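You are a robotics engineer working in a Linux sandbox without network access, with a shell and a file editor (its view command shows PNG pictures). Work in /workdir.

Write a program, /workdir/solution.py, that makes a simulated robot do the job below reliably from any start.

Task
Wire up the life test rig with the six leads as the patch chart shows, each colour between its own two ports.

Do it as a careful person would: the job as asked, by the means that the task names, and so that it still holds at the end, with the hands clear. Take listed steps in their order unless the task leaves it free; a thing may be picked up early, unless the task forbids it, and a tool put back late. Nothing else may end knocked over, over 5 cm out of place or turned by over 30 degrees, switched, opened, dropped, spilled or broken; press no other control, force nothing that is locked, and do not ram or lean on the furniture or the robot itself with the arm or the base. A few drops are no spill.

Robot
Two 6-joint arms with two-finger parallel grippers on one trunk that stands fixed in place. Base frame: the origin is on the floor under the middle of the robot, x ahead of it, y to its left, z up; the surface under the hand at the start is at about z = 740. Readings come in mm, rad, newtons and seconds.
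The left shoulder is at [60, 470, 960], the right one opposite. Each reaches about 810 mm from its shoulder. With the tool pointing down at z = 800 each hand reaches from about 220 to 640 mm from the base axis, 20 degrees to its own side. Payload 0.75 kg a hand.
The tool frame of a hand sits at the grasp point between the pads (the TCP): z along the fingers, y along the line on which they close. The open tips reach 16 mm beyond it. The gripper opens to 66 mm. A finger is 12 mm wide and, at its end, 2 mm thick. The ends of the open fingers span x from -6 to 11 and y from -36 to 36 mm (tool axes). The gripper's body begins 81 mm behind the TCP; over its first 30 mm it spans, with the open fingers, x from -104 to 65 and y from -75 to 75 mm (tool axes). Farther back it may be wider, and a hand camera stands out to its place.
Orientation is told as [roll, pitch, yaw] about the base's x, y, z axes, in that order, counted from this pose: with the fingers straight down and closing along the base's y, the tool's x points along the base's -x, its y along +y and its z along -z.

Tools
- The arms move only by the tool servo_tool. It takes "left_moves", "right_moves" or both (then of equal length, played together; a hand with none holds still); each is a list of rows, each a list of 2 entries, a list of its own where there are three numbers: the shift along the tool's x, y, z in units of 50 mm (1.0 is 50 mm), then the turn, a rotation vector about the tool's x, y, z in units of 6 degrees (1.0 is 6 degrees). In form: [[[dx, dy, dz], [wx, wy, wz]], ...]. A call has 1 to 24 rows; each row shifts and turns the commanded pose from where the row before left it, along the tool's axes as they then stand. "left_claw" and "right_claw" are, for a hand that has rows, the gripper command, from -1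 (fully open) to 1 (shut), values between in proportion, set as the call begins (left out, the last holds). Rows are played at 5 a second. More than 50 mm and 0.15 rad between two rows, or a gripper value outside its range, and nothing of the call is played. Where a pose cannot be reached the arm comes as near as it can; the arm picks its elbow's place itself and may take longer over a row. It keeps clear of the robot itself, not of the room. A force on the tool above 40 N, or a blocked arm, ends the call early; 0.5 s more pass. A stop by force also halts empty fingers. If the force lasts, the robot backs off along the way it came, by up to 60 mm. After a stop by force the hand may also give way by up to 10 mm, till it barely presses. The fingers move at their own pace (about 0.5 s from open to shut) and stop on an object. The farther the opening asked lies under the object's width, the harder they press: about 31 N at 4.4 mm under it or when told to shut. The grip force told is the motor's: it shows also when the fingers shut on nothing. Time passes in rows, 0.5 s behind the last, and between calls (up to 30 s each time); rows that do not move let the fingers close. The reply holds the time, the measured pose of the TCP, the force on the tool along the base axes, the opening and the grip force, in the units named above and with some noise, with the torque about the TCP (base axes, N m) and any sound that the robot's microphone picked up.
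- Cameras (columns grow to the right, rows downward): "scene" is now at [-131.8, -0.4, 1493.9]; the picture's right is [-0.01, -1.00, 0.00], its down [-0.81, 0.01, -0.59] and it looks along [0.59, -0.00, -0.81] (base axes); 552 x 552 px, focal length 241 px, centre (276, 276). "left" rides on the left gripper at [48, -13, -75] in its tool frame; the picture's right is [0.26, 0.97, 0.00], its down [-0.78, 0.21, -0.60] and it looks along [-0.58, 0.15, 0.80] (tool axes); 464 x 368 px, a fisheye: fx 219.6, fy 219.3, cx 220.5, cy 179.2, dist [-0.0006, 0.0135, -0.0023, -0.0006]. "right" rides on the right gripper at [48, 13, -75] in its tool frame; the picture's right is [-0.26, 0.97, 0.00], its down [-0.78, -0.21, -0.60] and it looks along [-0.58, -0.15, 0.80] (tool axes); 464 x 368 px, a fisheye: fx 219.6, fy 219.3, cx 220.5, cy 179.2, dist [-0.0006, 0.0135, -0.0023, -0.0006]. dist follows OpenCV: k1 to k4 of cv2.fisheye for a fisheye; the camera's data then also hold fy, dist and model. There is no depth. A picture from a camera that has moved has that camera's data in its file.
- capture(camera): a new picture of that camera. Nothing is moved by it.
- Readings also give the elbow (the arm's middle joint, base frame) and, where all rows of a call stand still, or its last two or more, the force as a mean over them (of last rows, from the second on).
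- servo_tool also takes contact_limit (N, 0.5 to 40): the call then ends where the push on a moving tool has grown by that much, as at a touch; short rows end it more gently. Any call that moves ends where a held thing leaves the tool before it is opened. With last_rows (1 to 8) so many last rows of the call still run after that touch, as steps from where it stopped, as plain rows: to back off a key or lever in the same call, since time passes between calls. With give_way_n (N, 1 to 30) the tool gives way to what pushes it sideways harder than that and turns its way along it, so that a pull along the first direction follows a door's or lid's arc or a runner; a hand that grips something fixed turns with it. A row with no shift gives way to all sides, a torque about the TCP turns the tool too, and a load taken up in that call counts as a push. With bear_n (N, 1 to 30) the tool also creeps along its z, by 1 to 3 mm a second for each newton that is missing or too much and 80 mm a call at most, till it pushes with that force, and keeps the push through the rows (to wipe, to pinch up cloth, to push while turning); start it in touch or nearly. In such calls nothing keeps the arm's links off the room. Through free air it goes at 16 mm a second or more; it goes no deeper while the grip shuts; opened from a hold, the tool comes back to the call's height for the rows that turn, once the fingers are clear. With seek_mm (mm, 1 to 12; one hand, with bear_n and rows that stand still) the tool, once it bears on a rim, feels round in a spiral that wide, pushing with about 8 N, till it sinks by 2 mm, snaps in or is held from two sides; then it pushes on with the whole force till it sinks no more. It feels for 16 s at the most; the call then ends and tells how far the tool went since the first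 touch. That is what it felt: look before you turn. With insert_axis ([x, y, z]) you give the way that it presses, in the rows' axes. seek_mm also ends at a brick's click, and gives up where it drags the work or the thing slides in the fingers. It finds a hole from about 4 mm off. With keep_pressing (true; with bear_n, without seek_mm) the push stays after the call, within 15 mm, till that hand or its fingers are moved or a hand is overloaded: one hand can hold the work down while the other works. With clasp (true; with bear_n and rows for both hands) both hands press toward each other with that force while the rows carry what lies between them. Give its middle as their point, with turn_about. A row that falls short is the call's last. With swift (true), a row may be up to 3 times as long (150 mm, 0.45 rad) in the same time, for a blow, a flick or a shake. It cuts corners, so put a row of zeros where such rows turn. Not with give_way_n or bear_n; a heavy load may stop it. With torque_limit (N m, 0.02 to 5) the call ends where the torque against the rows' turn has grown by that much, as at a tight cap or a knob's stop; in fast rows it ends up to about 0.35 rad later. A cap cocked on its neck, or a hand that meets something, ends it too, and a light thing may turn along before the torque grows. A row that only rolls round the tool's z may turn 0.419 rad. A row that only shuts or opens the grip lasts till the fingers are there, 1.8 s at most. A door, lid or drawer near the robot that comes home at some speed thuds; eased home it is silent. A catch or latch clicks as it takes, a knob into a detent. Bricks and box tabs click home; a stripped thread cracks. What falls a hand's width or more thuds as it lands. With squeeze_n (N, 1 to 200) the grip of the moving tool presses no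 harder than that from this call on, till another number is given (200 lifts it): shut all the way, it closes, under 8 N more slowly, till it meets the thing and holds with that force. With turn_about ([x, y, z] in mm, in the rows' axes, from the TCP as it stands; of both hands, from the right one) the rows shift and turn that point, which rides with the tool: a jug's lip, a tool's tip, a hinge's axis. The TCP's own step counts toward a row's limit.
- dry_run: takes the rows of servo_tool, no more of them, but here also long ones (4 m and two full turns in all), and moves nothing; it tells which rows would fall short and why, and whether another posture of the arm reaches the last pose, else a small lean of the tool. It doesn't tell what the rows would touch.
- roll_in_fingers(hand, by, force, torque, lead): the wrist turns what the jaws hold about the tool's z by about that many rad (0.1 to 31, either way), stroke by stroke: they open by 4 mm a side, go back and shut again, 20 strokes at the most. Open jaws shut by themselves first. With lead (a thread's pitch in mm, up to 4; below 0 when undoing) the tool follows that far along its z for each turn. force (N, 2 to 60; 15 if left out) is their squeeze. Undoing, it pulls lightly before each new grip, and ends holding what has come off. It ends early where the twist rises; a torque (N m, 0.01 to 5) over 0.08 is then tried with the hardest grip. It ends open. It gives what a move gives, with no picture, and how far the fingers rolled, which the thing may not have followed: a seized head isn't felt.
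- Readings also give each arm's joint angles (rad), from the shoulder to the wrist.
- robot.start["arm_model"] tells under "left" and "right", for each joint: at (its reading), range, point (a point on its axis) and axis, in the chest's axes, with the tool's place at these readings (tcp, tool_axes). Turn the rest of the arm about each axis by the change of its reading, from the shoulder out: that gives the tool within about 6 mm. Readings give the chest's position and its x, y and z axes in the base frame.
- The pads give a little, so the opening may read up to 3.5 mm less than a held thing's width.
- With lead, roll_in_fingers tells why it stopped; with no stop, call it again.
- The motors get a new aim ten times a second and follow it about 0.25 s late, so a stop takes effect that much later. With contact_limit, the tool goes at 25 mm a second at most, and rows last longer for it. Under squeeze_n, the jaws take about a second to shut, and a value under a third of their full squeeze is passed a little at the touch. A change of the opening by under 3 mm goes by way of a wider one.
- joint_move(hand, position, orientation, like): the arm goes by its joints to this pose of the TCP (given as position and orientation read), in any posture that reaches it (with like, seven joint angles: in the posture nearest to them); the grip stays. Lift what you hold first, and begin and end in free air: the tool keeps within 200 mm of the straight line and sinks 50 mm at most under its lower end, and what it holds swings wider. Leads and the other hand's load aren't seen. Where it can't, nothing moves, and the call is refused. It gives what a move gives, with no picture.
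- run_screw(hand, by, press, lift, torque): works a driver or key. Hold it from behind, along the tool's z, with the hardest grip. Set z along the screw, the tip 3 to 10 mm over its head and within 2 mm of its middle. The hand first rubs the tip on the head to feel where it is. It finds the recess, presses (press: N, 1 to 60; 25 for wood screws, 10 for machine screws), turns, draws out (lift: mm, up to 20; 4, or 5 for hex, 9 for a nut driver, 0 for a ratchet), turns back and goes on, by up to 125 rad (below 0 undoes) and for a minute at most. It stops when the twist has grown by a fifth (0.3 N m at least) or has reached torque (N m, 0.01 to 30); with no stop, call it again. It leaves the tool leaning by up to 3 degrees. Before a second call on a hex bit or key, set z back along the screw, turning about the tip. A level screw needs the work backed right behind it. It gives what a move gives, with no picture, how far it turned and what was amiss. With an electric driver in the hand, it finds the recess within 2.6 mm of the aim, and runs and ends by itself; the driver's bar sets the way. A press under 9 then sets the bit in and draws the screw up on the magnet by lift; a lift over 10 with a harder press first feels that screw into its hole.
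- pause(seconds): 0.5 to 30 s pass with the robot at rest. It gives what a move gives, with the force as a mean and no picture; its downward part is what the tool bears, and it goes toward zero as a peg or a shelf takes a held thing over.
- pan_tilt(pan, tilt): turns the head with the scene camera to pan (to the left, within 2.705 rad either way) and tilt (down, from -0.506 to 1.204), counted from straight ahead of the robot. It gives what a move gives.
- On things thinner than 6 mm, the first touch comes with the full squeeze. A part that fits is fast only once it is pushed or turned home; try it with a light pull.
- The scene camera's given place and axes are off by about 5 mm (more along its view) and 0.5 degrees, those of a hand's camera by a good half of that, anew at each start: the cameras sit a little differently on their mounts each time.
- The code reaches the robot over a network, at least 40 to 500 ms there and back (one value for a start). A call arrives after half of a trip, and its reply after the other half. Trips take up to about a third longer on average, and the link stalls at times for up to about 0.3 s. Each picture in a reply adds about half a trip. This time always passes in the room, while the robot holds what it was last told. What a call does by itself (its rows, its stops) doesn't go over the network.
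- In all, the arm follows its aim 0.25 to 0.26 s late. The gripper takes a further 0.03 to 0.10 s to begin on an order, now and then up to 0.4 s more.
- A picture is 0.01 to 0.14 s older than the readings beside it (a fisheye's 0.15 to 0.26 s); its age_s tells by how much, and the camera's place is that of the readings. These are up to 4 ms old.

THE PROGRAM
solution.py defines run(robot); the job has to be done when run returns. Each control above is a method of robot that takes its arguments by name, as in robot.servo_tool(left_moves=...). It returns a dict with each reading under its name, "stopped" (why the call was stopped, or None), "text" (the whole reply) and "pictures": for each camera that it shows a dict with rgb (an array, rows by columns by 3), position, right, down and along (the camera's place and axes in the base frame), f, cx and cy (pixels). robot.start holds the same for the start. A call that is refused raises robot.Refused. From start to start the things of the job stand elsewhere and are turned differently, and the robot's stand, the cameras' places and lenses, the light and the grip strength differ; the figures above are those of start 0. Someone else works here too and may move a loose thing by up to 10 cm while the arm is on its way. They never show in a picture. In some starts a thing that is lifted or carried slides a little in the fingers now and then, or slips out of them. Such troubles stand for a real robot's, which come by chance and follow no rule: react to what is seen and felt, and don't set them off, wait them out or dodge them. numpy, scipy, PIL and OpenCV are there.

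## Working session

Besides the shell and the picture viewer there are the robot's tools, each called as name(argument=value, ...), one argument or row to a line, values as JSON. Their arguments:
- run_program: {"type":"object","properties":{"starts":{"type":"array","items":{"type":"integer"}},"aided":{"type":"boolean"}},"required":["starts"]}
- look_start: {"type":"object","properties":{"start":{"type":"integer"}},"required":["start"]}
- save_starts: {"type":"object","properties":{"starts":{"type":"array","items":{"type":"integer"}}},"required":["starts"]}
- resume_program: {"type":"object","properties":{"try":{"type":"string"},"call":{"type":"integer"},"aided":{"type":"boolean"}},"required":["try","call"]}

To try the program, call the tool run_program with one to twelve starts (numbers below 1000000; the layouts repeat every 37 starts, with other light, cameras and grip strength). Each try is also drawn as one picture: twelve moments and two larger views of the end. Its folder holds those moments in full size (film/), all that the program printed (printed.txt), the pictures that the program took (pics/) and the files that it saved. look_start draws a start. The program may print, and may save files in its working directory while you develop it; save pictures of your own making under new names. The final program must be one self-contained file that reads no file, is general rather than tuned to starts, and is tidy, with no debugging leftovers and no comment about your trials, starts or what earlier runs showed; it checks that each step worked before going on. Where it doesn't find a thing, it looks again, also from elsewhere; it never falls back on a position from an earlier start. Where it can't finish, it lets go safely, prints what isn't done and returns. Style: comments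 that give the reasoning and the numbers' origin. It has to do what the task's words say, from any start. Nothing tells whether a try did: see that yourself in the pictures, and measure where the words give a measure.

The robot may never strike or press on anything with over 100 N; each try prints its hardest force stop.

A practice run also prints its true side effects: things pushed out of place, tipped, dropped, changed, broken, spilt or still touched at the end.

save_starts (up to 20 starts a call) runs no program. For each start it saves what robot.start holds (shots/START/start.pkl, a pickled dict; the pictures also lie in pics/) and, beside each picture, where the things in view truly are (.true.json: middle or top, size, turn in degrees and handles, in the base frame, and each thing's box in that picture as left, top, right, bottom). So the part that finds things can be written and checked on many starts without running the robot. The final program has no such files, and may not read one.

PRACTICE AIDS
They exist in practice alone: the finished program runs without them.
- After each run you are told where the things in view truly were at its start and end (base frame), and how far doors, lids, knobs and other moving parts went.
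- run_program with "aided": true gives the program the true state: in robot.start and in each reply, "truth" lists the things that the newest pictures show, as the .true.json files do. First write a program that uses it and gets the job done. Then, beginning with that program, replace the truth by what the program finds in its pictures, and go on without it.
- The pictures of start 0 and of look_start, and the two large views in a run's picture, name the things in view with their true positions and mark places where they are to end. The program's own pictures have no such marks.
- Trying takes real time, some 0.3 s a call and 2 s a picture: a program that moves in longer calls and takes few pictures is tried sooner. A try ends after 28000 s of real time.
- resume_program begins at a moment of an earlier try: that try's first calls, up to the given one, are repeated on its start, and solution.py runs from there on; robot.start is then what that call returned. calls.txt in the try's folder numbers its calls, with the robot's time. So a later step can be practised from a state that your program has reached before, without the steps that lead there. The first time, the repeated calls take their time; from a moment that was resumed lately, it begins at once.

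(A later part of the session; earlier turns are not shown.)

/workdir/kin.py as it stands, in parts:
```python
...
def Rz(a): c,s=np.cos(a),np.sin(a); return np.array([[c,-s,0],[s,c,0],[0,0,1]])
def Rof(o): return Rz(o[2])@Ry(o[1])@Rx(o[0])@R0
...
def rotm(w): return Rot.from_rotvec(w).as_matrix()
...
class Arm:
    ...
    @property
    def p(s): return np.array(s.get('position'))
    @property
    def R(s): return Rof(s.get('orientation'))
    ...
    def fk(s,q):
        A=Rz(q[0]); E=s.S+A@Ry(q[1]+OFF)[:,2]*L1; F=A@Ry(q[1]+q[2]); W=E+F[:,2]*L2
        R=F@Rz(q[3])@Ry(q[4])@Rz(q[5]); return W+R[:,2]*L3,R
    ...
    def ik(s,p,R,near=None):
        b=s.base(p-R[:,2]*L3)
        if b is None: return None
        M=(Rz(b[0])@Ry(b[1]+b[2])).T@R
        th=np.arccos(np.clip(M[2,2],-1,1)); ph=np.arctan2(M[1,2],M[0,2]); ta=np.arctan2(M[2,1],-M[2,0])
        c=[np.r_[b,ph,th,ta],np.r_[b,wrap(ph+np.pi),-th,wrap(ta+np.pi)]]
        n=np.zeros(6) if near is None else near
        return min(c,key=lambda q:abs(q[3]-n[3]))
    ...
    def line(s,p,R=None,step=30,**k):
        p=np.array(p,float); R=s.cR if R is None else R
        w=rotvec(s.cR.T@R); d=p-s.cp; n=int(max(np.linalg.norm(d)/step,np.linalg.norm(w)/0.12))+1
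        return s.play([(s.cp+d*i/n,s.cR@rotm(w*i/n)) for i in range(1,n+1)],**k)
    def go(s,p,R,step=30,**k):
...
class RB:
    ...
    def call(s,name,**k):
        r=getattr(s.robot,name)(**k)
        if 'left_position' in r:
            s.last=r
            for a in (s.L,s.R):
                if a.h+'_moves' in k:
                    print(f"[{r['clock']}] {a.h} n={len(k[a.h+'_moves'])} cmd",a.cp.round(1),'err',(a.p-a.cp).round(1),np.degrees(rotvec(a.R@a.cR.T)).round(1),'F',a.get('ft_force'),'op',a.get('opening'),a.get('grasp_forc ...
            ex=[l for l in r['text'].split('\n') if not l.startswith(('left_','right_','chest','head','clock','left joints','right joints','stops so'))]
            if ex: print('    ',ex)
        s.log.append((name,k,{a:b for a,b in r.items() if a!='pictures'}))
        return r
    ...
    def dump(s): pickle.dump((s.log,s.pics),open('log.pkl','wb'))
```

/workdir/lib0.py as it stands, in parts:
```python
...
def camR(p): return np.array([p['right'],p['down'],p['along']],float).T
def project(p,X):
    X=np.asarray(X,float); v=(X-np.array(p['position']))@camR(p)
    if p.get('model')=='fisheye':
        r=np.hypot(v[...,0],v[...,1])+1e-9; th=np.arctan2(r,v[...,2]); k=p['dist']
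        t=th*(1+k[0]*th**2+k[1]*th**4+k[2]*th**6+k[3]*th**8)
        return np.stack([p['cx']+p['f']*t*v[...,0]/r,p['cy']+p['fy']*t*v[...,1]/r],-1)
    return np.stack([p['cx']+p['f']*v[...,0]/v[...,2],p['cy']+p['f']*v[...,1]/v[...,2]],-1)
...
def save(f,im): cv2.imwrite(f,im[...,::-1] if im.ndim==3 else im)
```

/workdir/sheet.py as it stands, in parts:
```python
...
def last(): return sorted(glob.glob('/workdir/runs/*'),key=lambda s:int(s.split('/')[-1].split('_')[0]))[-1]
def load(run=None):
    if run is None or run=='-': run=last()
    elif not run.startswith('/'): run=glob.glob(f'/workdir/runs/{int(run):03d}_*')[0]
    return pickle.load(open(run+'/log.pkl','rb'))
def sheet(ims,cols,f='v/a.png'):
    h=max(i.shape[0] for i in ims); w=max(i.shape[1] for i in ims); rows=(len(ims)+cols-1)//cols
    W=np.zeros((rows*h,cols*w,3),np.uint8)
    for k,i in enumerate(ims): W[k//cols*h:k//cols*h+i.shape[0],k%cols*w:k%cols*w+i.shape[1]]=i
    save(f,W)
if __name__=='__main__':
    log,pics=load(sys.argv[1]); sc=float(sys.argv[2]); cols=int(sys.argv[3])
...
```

```bash
cd /workdir; head -30 runs/004_start0/printed.txt; python3 sheet.py - 1.3 3 0:6; cp v/a.png v/b.png; python3 sheet.py - 1 4 6:21
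```

```text
[ 280.25465716   75.24778495 1079.10737681] [ 280.2   75.6 1079. ] [ 354.30701785 -222.33200798 1036.72427534] [ 354.  -223.  1036.8]
[2.7] left n=10 cmd [330. 100. 900.] err [-0.1 -2.7  8.7] [-0.5 -0.3 -0.3] F [0.2, -1.2, 4.6] op 66.1 0.0 q [-0.94  0.42  1.5  -0.    1.22 -0.94] 
[8.2] right n=24 cmd [ 339.6 -167.2 1002.7] err [ 1.3  1.  -6.1] [-0.6  0.8  0.2] F [10.9, 7.2, 1.0] op 66.1 0.0 q [ 0.53  0.    1.95  0.79  0.99 -0.78] 
[12.1] right n=16 cmd [ 330. -130.  980.] err [ 2.5 -0.3 -5.5] [-0.5  0.8 -0.2] F [10.7, 5.3, -2.6] op 66.1 0.1 q [ 0.63 -0.01  2.18  1.31  0.62 -1.75] 
pic 0 right side
[13.2] left n=1 cmd [330. 100. 900.] err [ 0.1 -1.4  3.8] [-0.5 -0.2 -0.2] F [-0.6, 1.2, 1.1] op 13.2 0.0 q [-0.94  0.42  1.51 -0.    1.2  -0.94] 
pic 1 right side13
[16.5] left n=12 cmd [330. 100. 900.] err [-0.4 -0.1  1.9] [-0.2 -0.   0.4] F [-1.3, -1.8, 1.4] op 13.2 0.0 q [-0.94  0.42  1.52 -0.    1.2   0.62] 
pic 2 right front
pic 3 scene side
[22.0] left n=23 cmd [330. 100. 900.] err [-0.2  0.   1.8] [-0.1  0.  -0.4] F [-3.6, 3.7, 0.8] op 13.2 0.1 q [-0.94  0.42  1.52 -0.    1.2  -2.5 ] 
pic 4 right back
pic 5 scene side
[27.7] left n=24 cmd [307.5 325.  937.5] err [-1.  -1.8 -3.9] [-0.1  0.8  0. ] F [8.2, -5.4, 0.1] op 66.0 0.0 q [-0.53 -0.1   2.12 -0.01  1.18 -0.84] 
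[29.9] left n=8 cmd [300. 400. 950.] err [ 0.4 -2.2 -3.2] [-0.6  0.6  0.3] F [9.9, -4.2, 0.1] op 66.0 0.1 q [-0.28 -0.27  2.25 -0.02  1.17 -0.28] 
[35.4] right n=24 cmd [378.  -96.4 932. ] err [ 0.9 -1.7  2.6] [-0.  -0.4 -0.2] F [-10.3, -8.9, -0.5] op 66.1 0.1 q [ 0.65  0.35  1.64  0.68  1.   -0.51] 
[40.8] right n=24 cmd [426.  -62.8 884. ] err [ 0.8 -0.6  2.5] [ 0.4  0.1 -0. ] F [-14.8, -16.2, -2.8] op 66.1 0.1 q [0.82 0.76 0.99 0.06 1.38 0.73] 
[41.7] right n=2 cmd [430. -60. 880.] err [ 1.3 -1.3  2.8] [ 0.2 -0.3 -0.1] F [-14.5, -17.3, -2.5] op 66.1 0.0 q [0.83 0.79 0.94 0.   1.41 0.83] 
pic 6 right rig
[44.5] right n=9 cmd [ 500. -100.  870.] err [-0.9  1.3  2.6] [-0.1  0.1 -0.1] F [-20.1, -16.4, -2.3] op 66.1 0.1 q [0.7  0.93 0.7  0.   1.51 0.2 ] 
pic 7 right rig
[46.8] right n=8 cmd [ 480. -160.  900.] err [ -1.4   1.8 -16.2] [-1.   1.5  0.7] F [19.3, 13.8, 0.3] op 66.1 0.0 q [0.62 0.76 1.   0.06 1.5  0.6 ] 
pic 8 right rig
[49.4] right n=9 cmd [ 540. -140.  880.] err [ -2.1  -0.9 -17.6] [-1.   1.9 -0.4] F [17.0, 13.2, -1.8] op 66.1 0.0 q [ 0.62  0.73  1.15 -0.07  1.01  0.26] 
pic 9 right rig
[52.5] right n=12 cmd [ 560. -140.  850.] err [ -3.7   0.7 -17.5] [-0.9  1.8  0.2] F [11.8, 9.9, -5.9] op 66.1 0.1 q [ 0.6   0.64  1.61 -0.18  0.15  0.2 ] 
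pic 10 right rig
[57.4] right n=21 cmd [ 450. -100.  830.] err [  0.5  -1.5 -13.6] [-1.1  0.9  0.3] F [9.8, 6.8, -9.1] op 66.1 0.1 q [ 0.78  0.53  1.9   0.86 -0.07 -0.81] 
pic 11 right rig
[63.1] right n=24 cmd [ 344.1 -311.8  914.7] err [ 2.7  3.4 -3.1] [0.3 0.4 0.4] F [10.3, 5.6, -3.3] op 66.1 0.0 q [ 0.4  -0.09  2.23  0.26  0.81 -0.04] 
```

View /workdir/v/b.png

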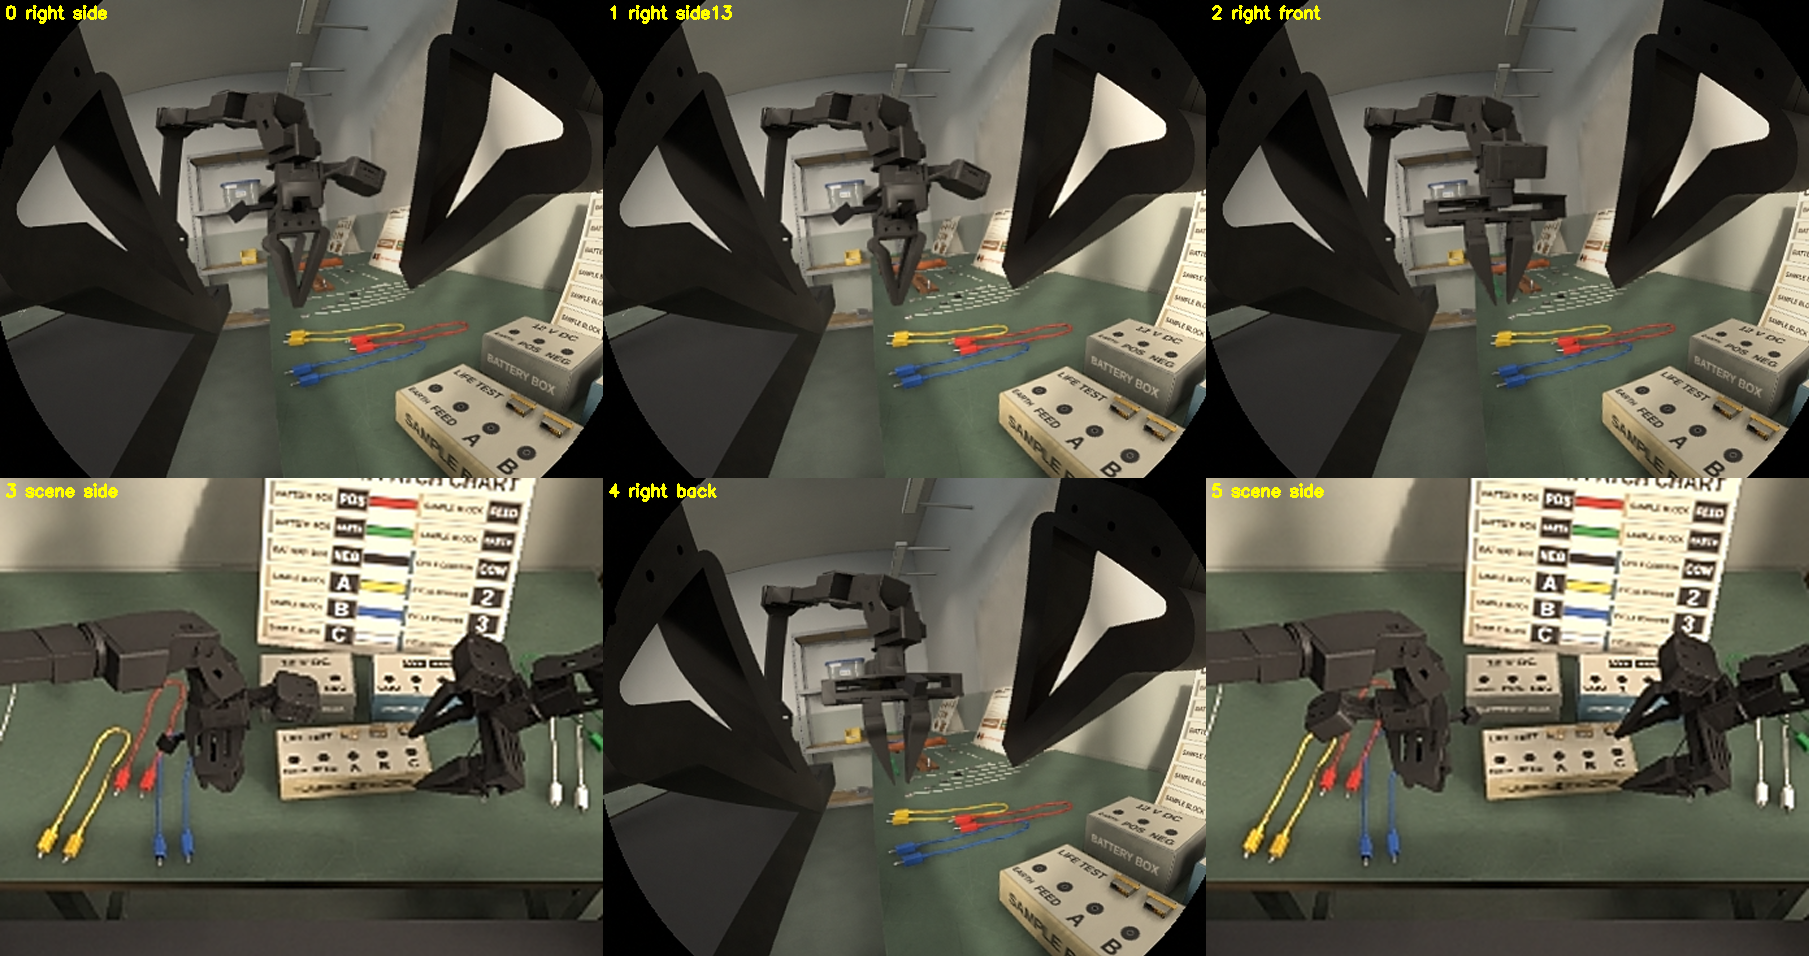

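View /workdir/v/a.png

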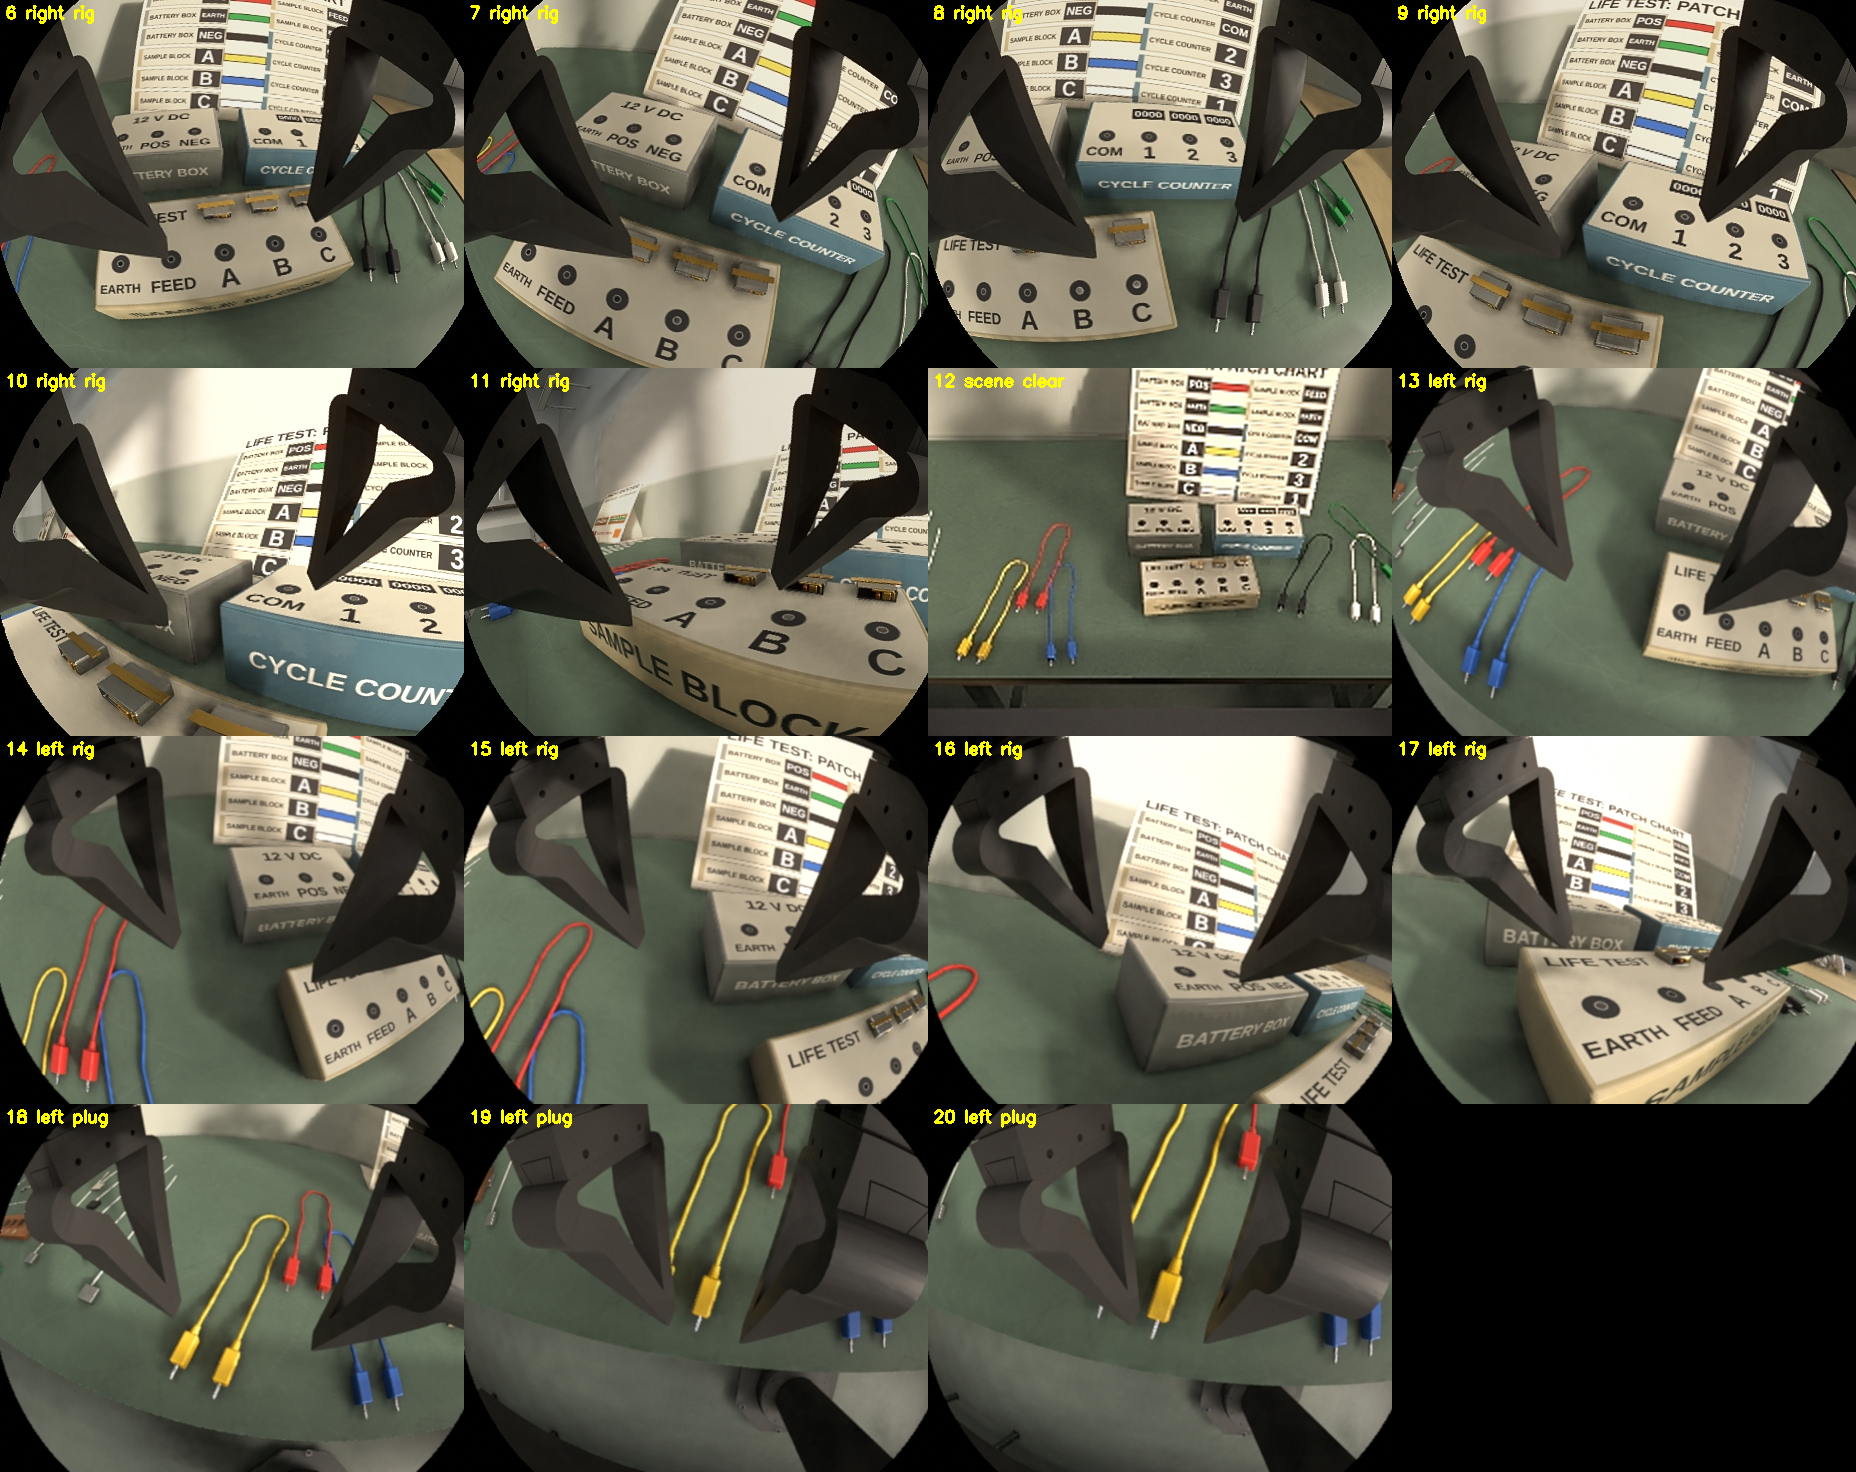

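```bash
cd /workdir; cat > zoom.py <<'E'
import sys
from sheet import *
def zoom(im,x0,y0,x1,y1,s,grid=20):
    z=cv2.resize(im[y0:y1,x0:x1],None,fx=s,fy=s,interpolation=cv2.INTER_CUBIC).copy()
    if grid:
      for x in range(-(-x0//grid)*grid,x1,grid):
        X=int((x-x0+.5)*s); z[::8,X]=(0,255,255); cv2.putText(z,str(x),(X-10,10),0,0.35,(255,255,0),1)
      for y in range(-(-y0//grid)*grid,y1,grid):
        Y=int((y-y0+.5)*s); z[Y,::8]=(0,255,255); cv2.putText(z,str(y),(0,Y+4),0,0.35,(255,255,0),1)
    return z
if __name__=='__main__':
    log,pics=load(sys.argv[1]); i,x0,y0,x1,y1,s=map(int,sys.argv[2:8])
    save(sys.argv[8] if len(sys.argv)>8 else 'v/a.png',zoom(pics[i]['rgb'],x0,y0,x1,y1,s))
E
python3 -c "
from zoom import *
log,pics=load('4')
sheet([zoom(pics[i]['rgb'],0,0,464,300,2) for i in (6,7,8,9,13,15)],2)
p=pics[0]
# side view of the left gripper on the plane y=100
xs=np.arange(200,480,1/3); zs=np.arange(1130,860,-1/3)
X=np.stack(np.broadcast_arrays(xs[None,:],100.,zs[:,None]),-1); uv=project(p,X).astype(np.float32)
im=cv2.remap(p['rgb'],uv[...,0],uv[...,1],cv2.INTER_CUBIC); im=np.clip(im*1.8,0,255).astype(np.uint8)
im[::60,::4]=255; im[::4,::60]=255
save('v/b.png',im)
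"
```

```text
(no output)
```

View /workdir/v/a.png

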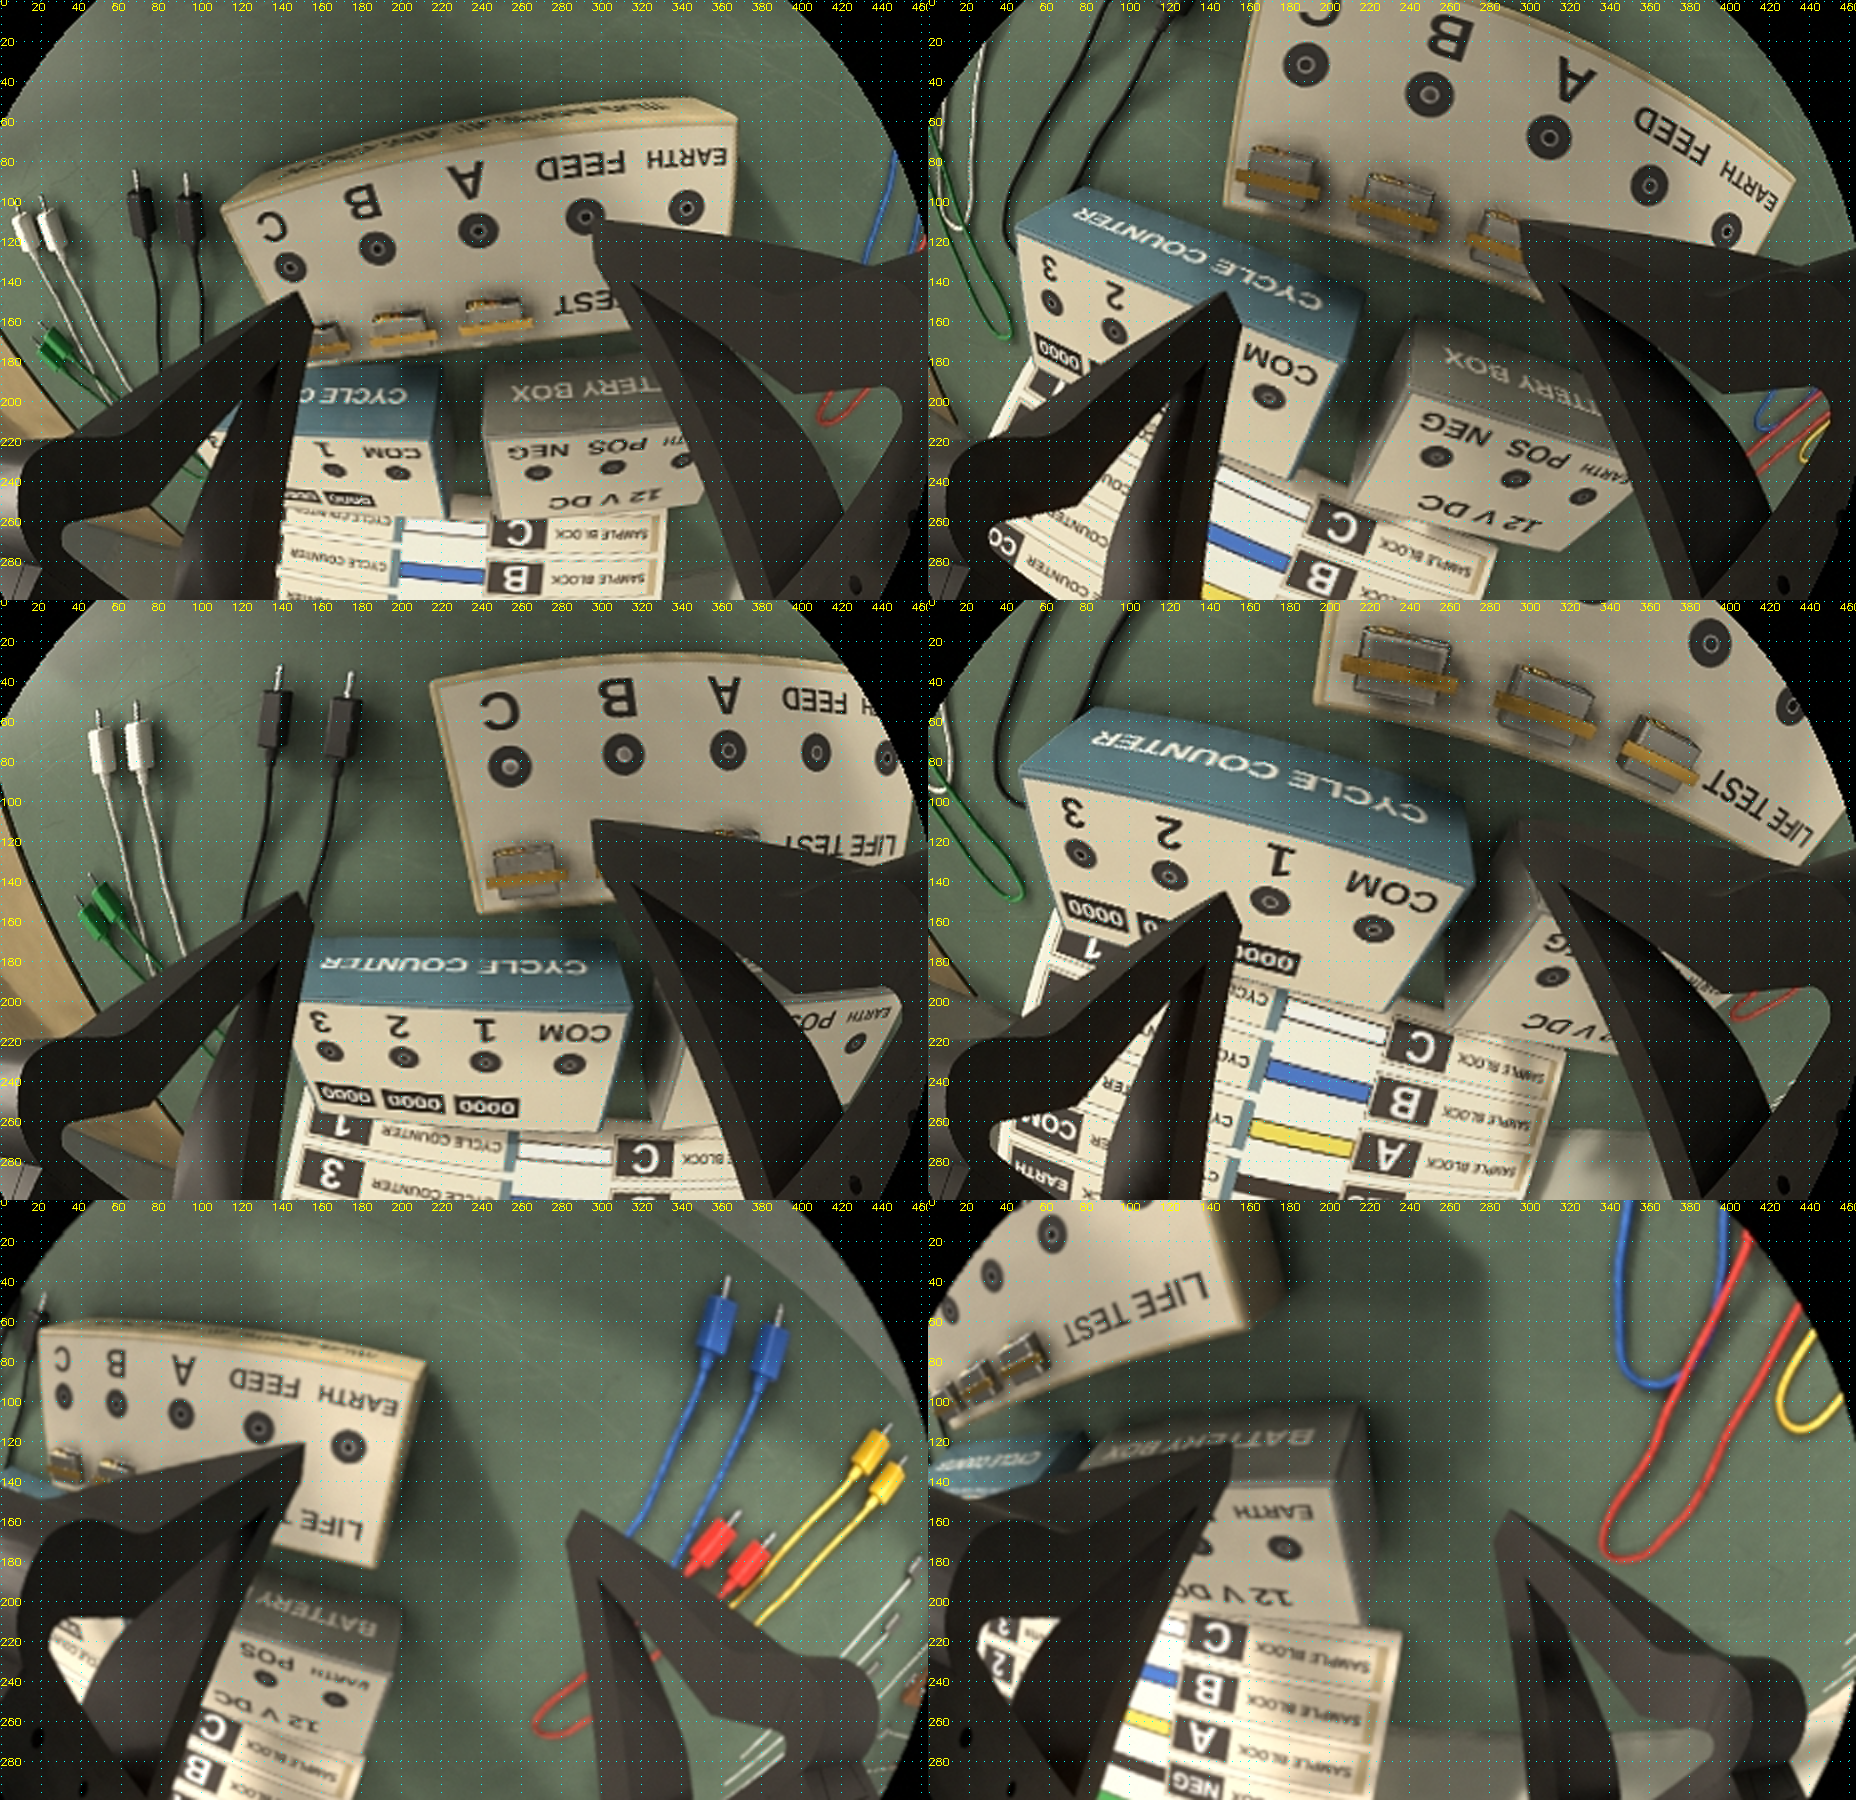

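View /workdir/v/b.png

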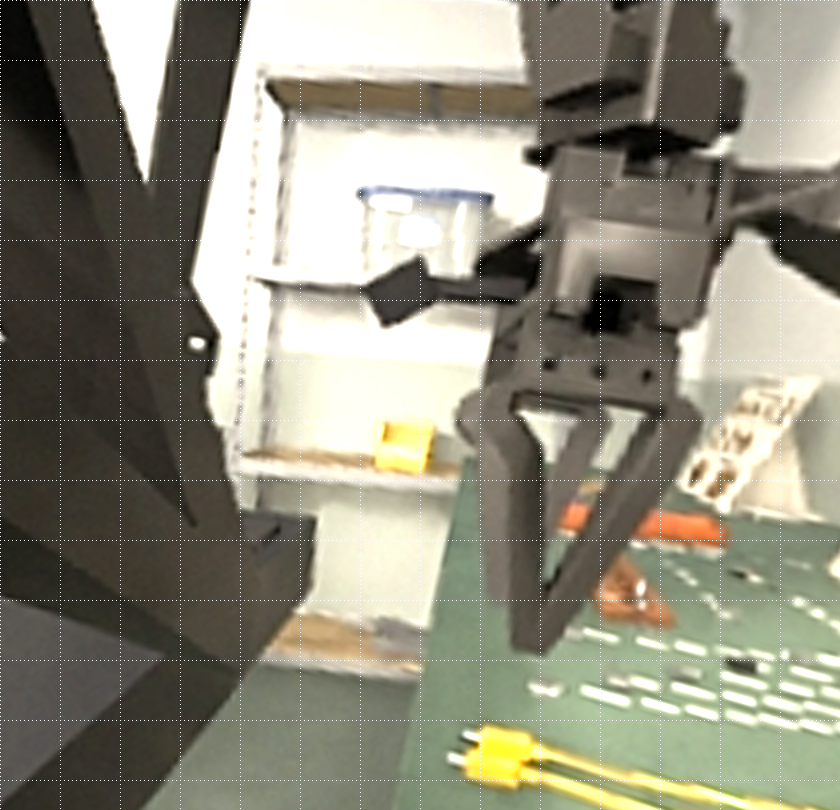

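```bash
cd /workdir; cat > ba.py <<'E'
from zoom import *
from kin import *
from scipy.optimize import least_squares
log,pics=load('4')
# coordinates in the 2x sheet -> px
def c(x,y,k): return ((x-928*(k%2))/2-0.25,(y-600*(k//2))/2-0.25)
O={6:(0,{'S0':(686,208),'S2':(478,230),'S3':(377,248),'S4':(290,267),'SFL':(737,118),'SFR':(220,208),'C0':(402,472),'C1':(334,470),'B2':(538,472),'B1':(613,467),'BFR':(484,432),'BBR':(498,520),'CFL':(438,437),'CBL':(447,517),'SfL':(697,98),'BfR':(484,365)}),
7:(1,{'S0':(1727,231),'S1':(1650,186),'S2':(1549,137),'S3':(1430,94),'S4':(1305,64),'SFL':(1795,180),'SBR':(1224,205),'C0':(1269,397),'C2':(1114,331),'C3':(1051,302),'CFL':(1346,360),'CFR':(1016,228),'CBL':(1293,477),'CfR':(1085,187),'CfL':(1364,293),'B2':(1436,456),'B1':(1516,479),'B0':(1583,496),'BFR':(1408,385),'BBR':(1350,500),'BBL':(1560,550),'BfR':(1416,316)}),
8:(2,{'S4':(510,766),'S3':(623,754),'S2':(728,750),'S1':(816,752),'SFR':(430,684),'SBR':(478,913),'C0':(569,1064),'C1':(486,1061),'C2':(403,1057),'C3':(329,1051),'CFL':(631,1008),'CBL':(601,1131),'CBR':(309,1109),'CfL':(614,943),'B0':(855,1043),'BFL':(903,992)}),
9:(3,{'S2':(1710,643),'SBR':(1314,702),'SBL':(1802,866),'C0':(1373,929),'C1':(1270,901),'C2':(1169,876),'C3':(1080,854),'CFL':(1474,882),'CFR':(1020,769),'CBL':(1390,1011),'CfR':(1096,708),'B2':(1553,976),'BBR':(1447,1026)}),
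13:(4,{'S0':(348,1446),'S1':(258,1428),'S2':(180,1413),'S3':(116,1403),'S4':(64,1396),'SFL':(426,1362),'SFR':(39,1330),'SBL':(377,1567),'B0':(335,1700),'B1':(265,1678),'BFL':(392,1672),'BfL':(404,1612)}),
}
O={k:{n:c(*uv,v[0]) for n,uv in v[1].items()} for k,v in O.items()}
# scene
p=pics[12]
s0=pickle.load(open('shots/0/start.pkl','rb'))['pictures']['scene']; pics[99-99]=s0
def cs(x,y): return (150+x/5-0.4,120+y/5-0.4)
O[0]={n:cs(*v) for n,v in {'S0':(604,701),'S1':(662,697),'S2':(718,694),'S3':(775,691),'S4':(831,687),'B1':(630,546),'B2':(684,545),'C0':(788,546),'C1':(839,547),'C2':(891,549),'C3':(943,550),'SfL':(582,778),'CfR':(968,632)}.items()}
N={'S':5,'B':3,'C':4}
def pt(n,x):
    b='SBC'.index(n[0]); X,Y,ya,W,Dp,H,pitch,v=x[8*b:8*b+8]
    if n[1].isdigit(): l=[v,-(int(n[1])-(N[n[0]]-1)/2)*pitch,H]
    else: l=[(-1 if n[1] in 'Ff' else 1)*Dp/2,(1 if n[2]=='L' else -1)*W/2,H if n[1].isupper() else 0]
    return np.array([X,Y,740])+Rz(ya)@l
keys=list(O)
def cam(k,x):
    i=keys.index(k); e=x[24+6*i:30+6*i]; p=dict(pics[k]); R=rotm(e[3:])@camR(p); p['right'],p['down'],p['along']=R.T; p['position']=p['position']+e[:3]; return p
def res(x):
    r=[]
    for i,k in enumerate(keys):
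        p=cam(k,x)
        for n,uv in O[k].items(): r+=list((project(p,pt(n,x))-uv)/0.4)
        e=x[24+6*i:30+6*i]; r+=list(e[:3]/(8 if k else 4))+list(e[3:]/(0.06 if k else 0.008))
    return np.array(r)
x0=np.r_[450,-70,0.05,220,90,40,42,0, 600,0,0,150,90,60,42,0, 600,-150,0,180,90,60,42,0,np.zeros(6*len(keys))]
s=least_squares(res,x0,loss='soft_l1'); x=s.x
np.set_printoptions(precision=2,suppress=True)
print(x[:24].reshape(3,8)); 
for i,k in enumerate(keys): e=x[24+6*i:30+6*i]; print(k,e[:3],np.degrees(e[3:]))
print(np.sqrt(np.mean(res(x)**2)))
pickle.dump((x,{k:cam(k,x) for k in keys}),open('ba.pkl','wb'))
ims=[]
for k,b in [(6,0),(7,0),(7,1),(6,1),(8,2),(9,2)]:
    X,Y,ya,W,Dp,H=x[8*b:8*b+6]; p=cam(k,x)
    u=np.arange(60,-60,-.25); v=np.arange(115,-115,-.25)
    L=np.stack(np.broadcast_arrays(u[:,None],v[None,:],H),-1)@Rz(ya).T+[X,Y,740]; uv=project(p,L).astype(np.float32)
    im=cv2.remap(p['rgb'],uv[...,0],uv[...,1],cv2.INTER_CUBIC); im[::40,::8]=(0,255,255); im[::8,20::40]=(0,255,255); ims.append(im)
sheet(ims,2)
E
python3 ba.py
```

```text
[[ 466.52  -65.42    0.08  219.46   96.33   45.05   43.48  -10.93]
 [ 614.14   -0.01    0.02  147.49   94.74   57.65   45.44  -10.89]
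 [ 606.81 -194.75   -0.05  178.01   91.68   58.54   42.4    -8.8 ]]
6 [ 0.62 -4.35 -8.05] [-6.85 -2.66  6.01]
7 [ 1.62 -0.82 -6.65] [-7.22 -2.36  4.84]
8 [ 1.88 -2.77 -9.59] [-7.12 -0.93  6.55]
9 [ 2.23 -0.69 -5.39] [-8.36 -1.56  6.06]
13 [-1.76  3.77  5.33] [-4.23  3.41  3.17]
0 [-1.16  1.18 -0.12] [ 0.33  0.39 -0.17]
2.0494528676800323
```

View /workdir/v/a.png

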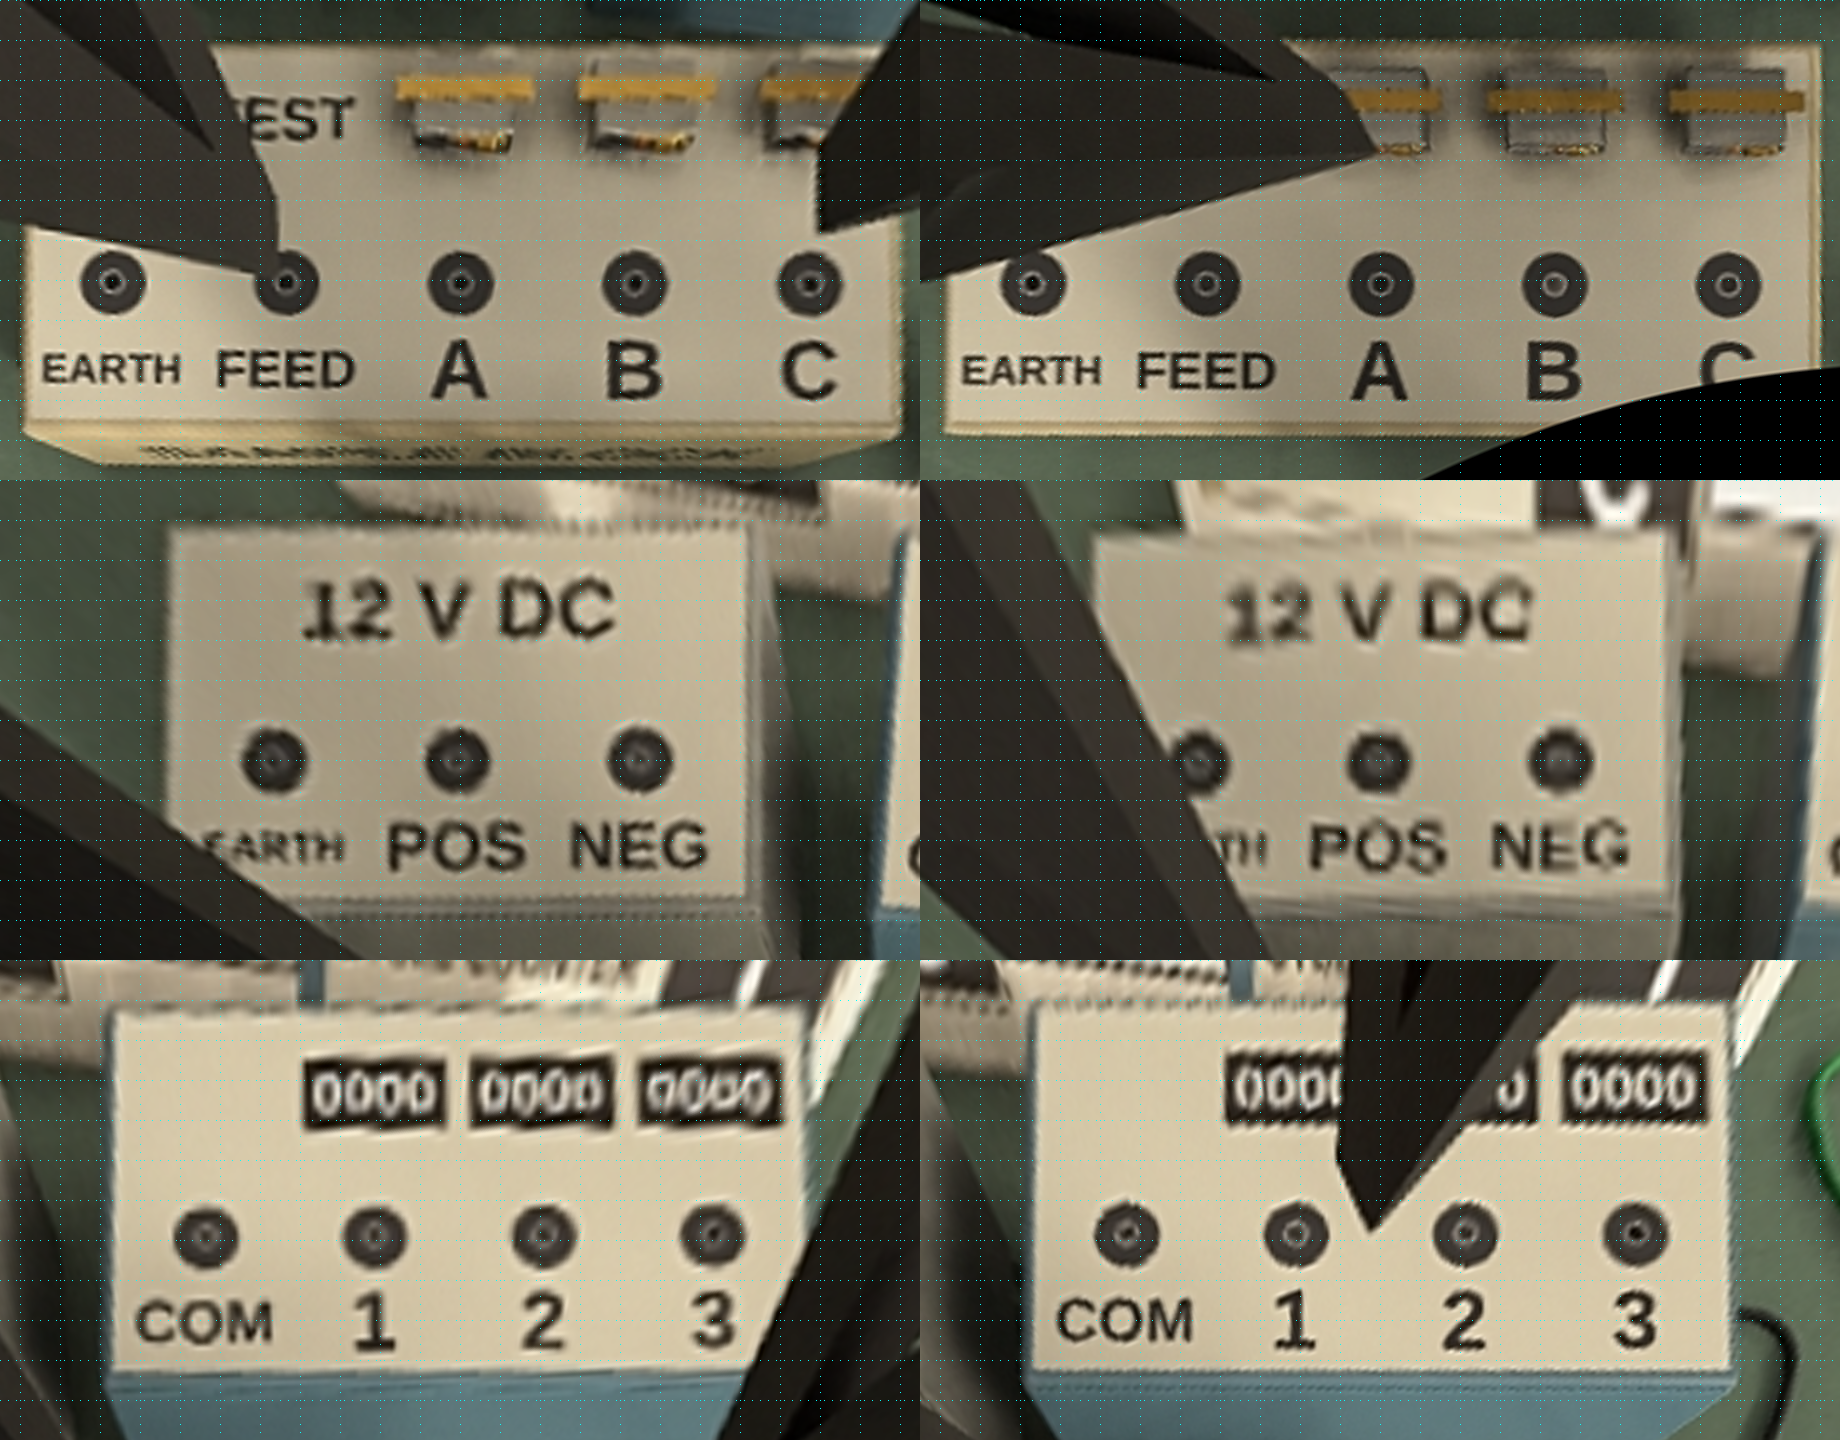

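```bash
cd /workdir; cat > solution.py <<'E'
import sys; sys.path.insert(0,'/workdir')
from kin import *
def run(robot):
    rb=RB(robot); L,R=rb.L,rb.R
    out=[]
    try:
        R.go([300,-350,1000],Rof([0,0,0]))
        for p,o in [([540,60,900],[0,-D(42),-0.4]),([330,330,850],[0,D(40),0])]:
            L.go(p,Rof(o)); q0=L.ik(L.cp,L.cR)
            for seq in [0.04,0.04,0.045,0.05,0.05,0.04,0.03,0.02,0.01,0,-0.01,-0.02,-0.04,-0.04,-0.045,-0.05,-0.04,-0.03,-0.02,-0.01,0,0.01,0.02,0.04,0.03,0.03]:
                q=q0+seq*np.array([1,1,-1,1,1,1]); P=L.fk(q); L.line(*P,step=15)
                out.append((rb.last['clock'],q-q0,L.q-q0,L.ik(L.p,L.R,q0)-q0))
            for i in range(4):
                rb.call('pause',seconds=2); out.append((rb.last['clock'],q-q0,L.q-q0,L.ik(L.p,L.R,q0)-q0))
        print('q0',q0)
        for t,a,b,c in out: print('J',t,(a*1000).round(0)[0],((b-a)*1000).round(0),((c-a)*1000).round(1))
    finally: rb.dump()
E
```

```text
(no output)
```

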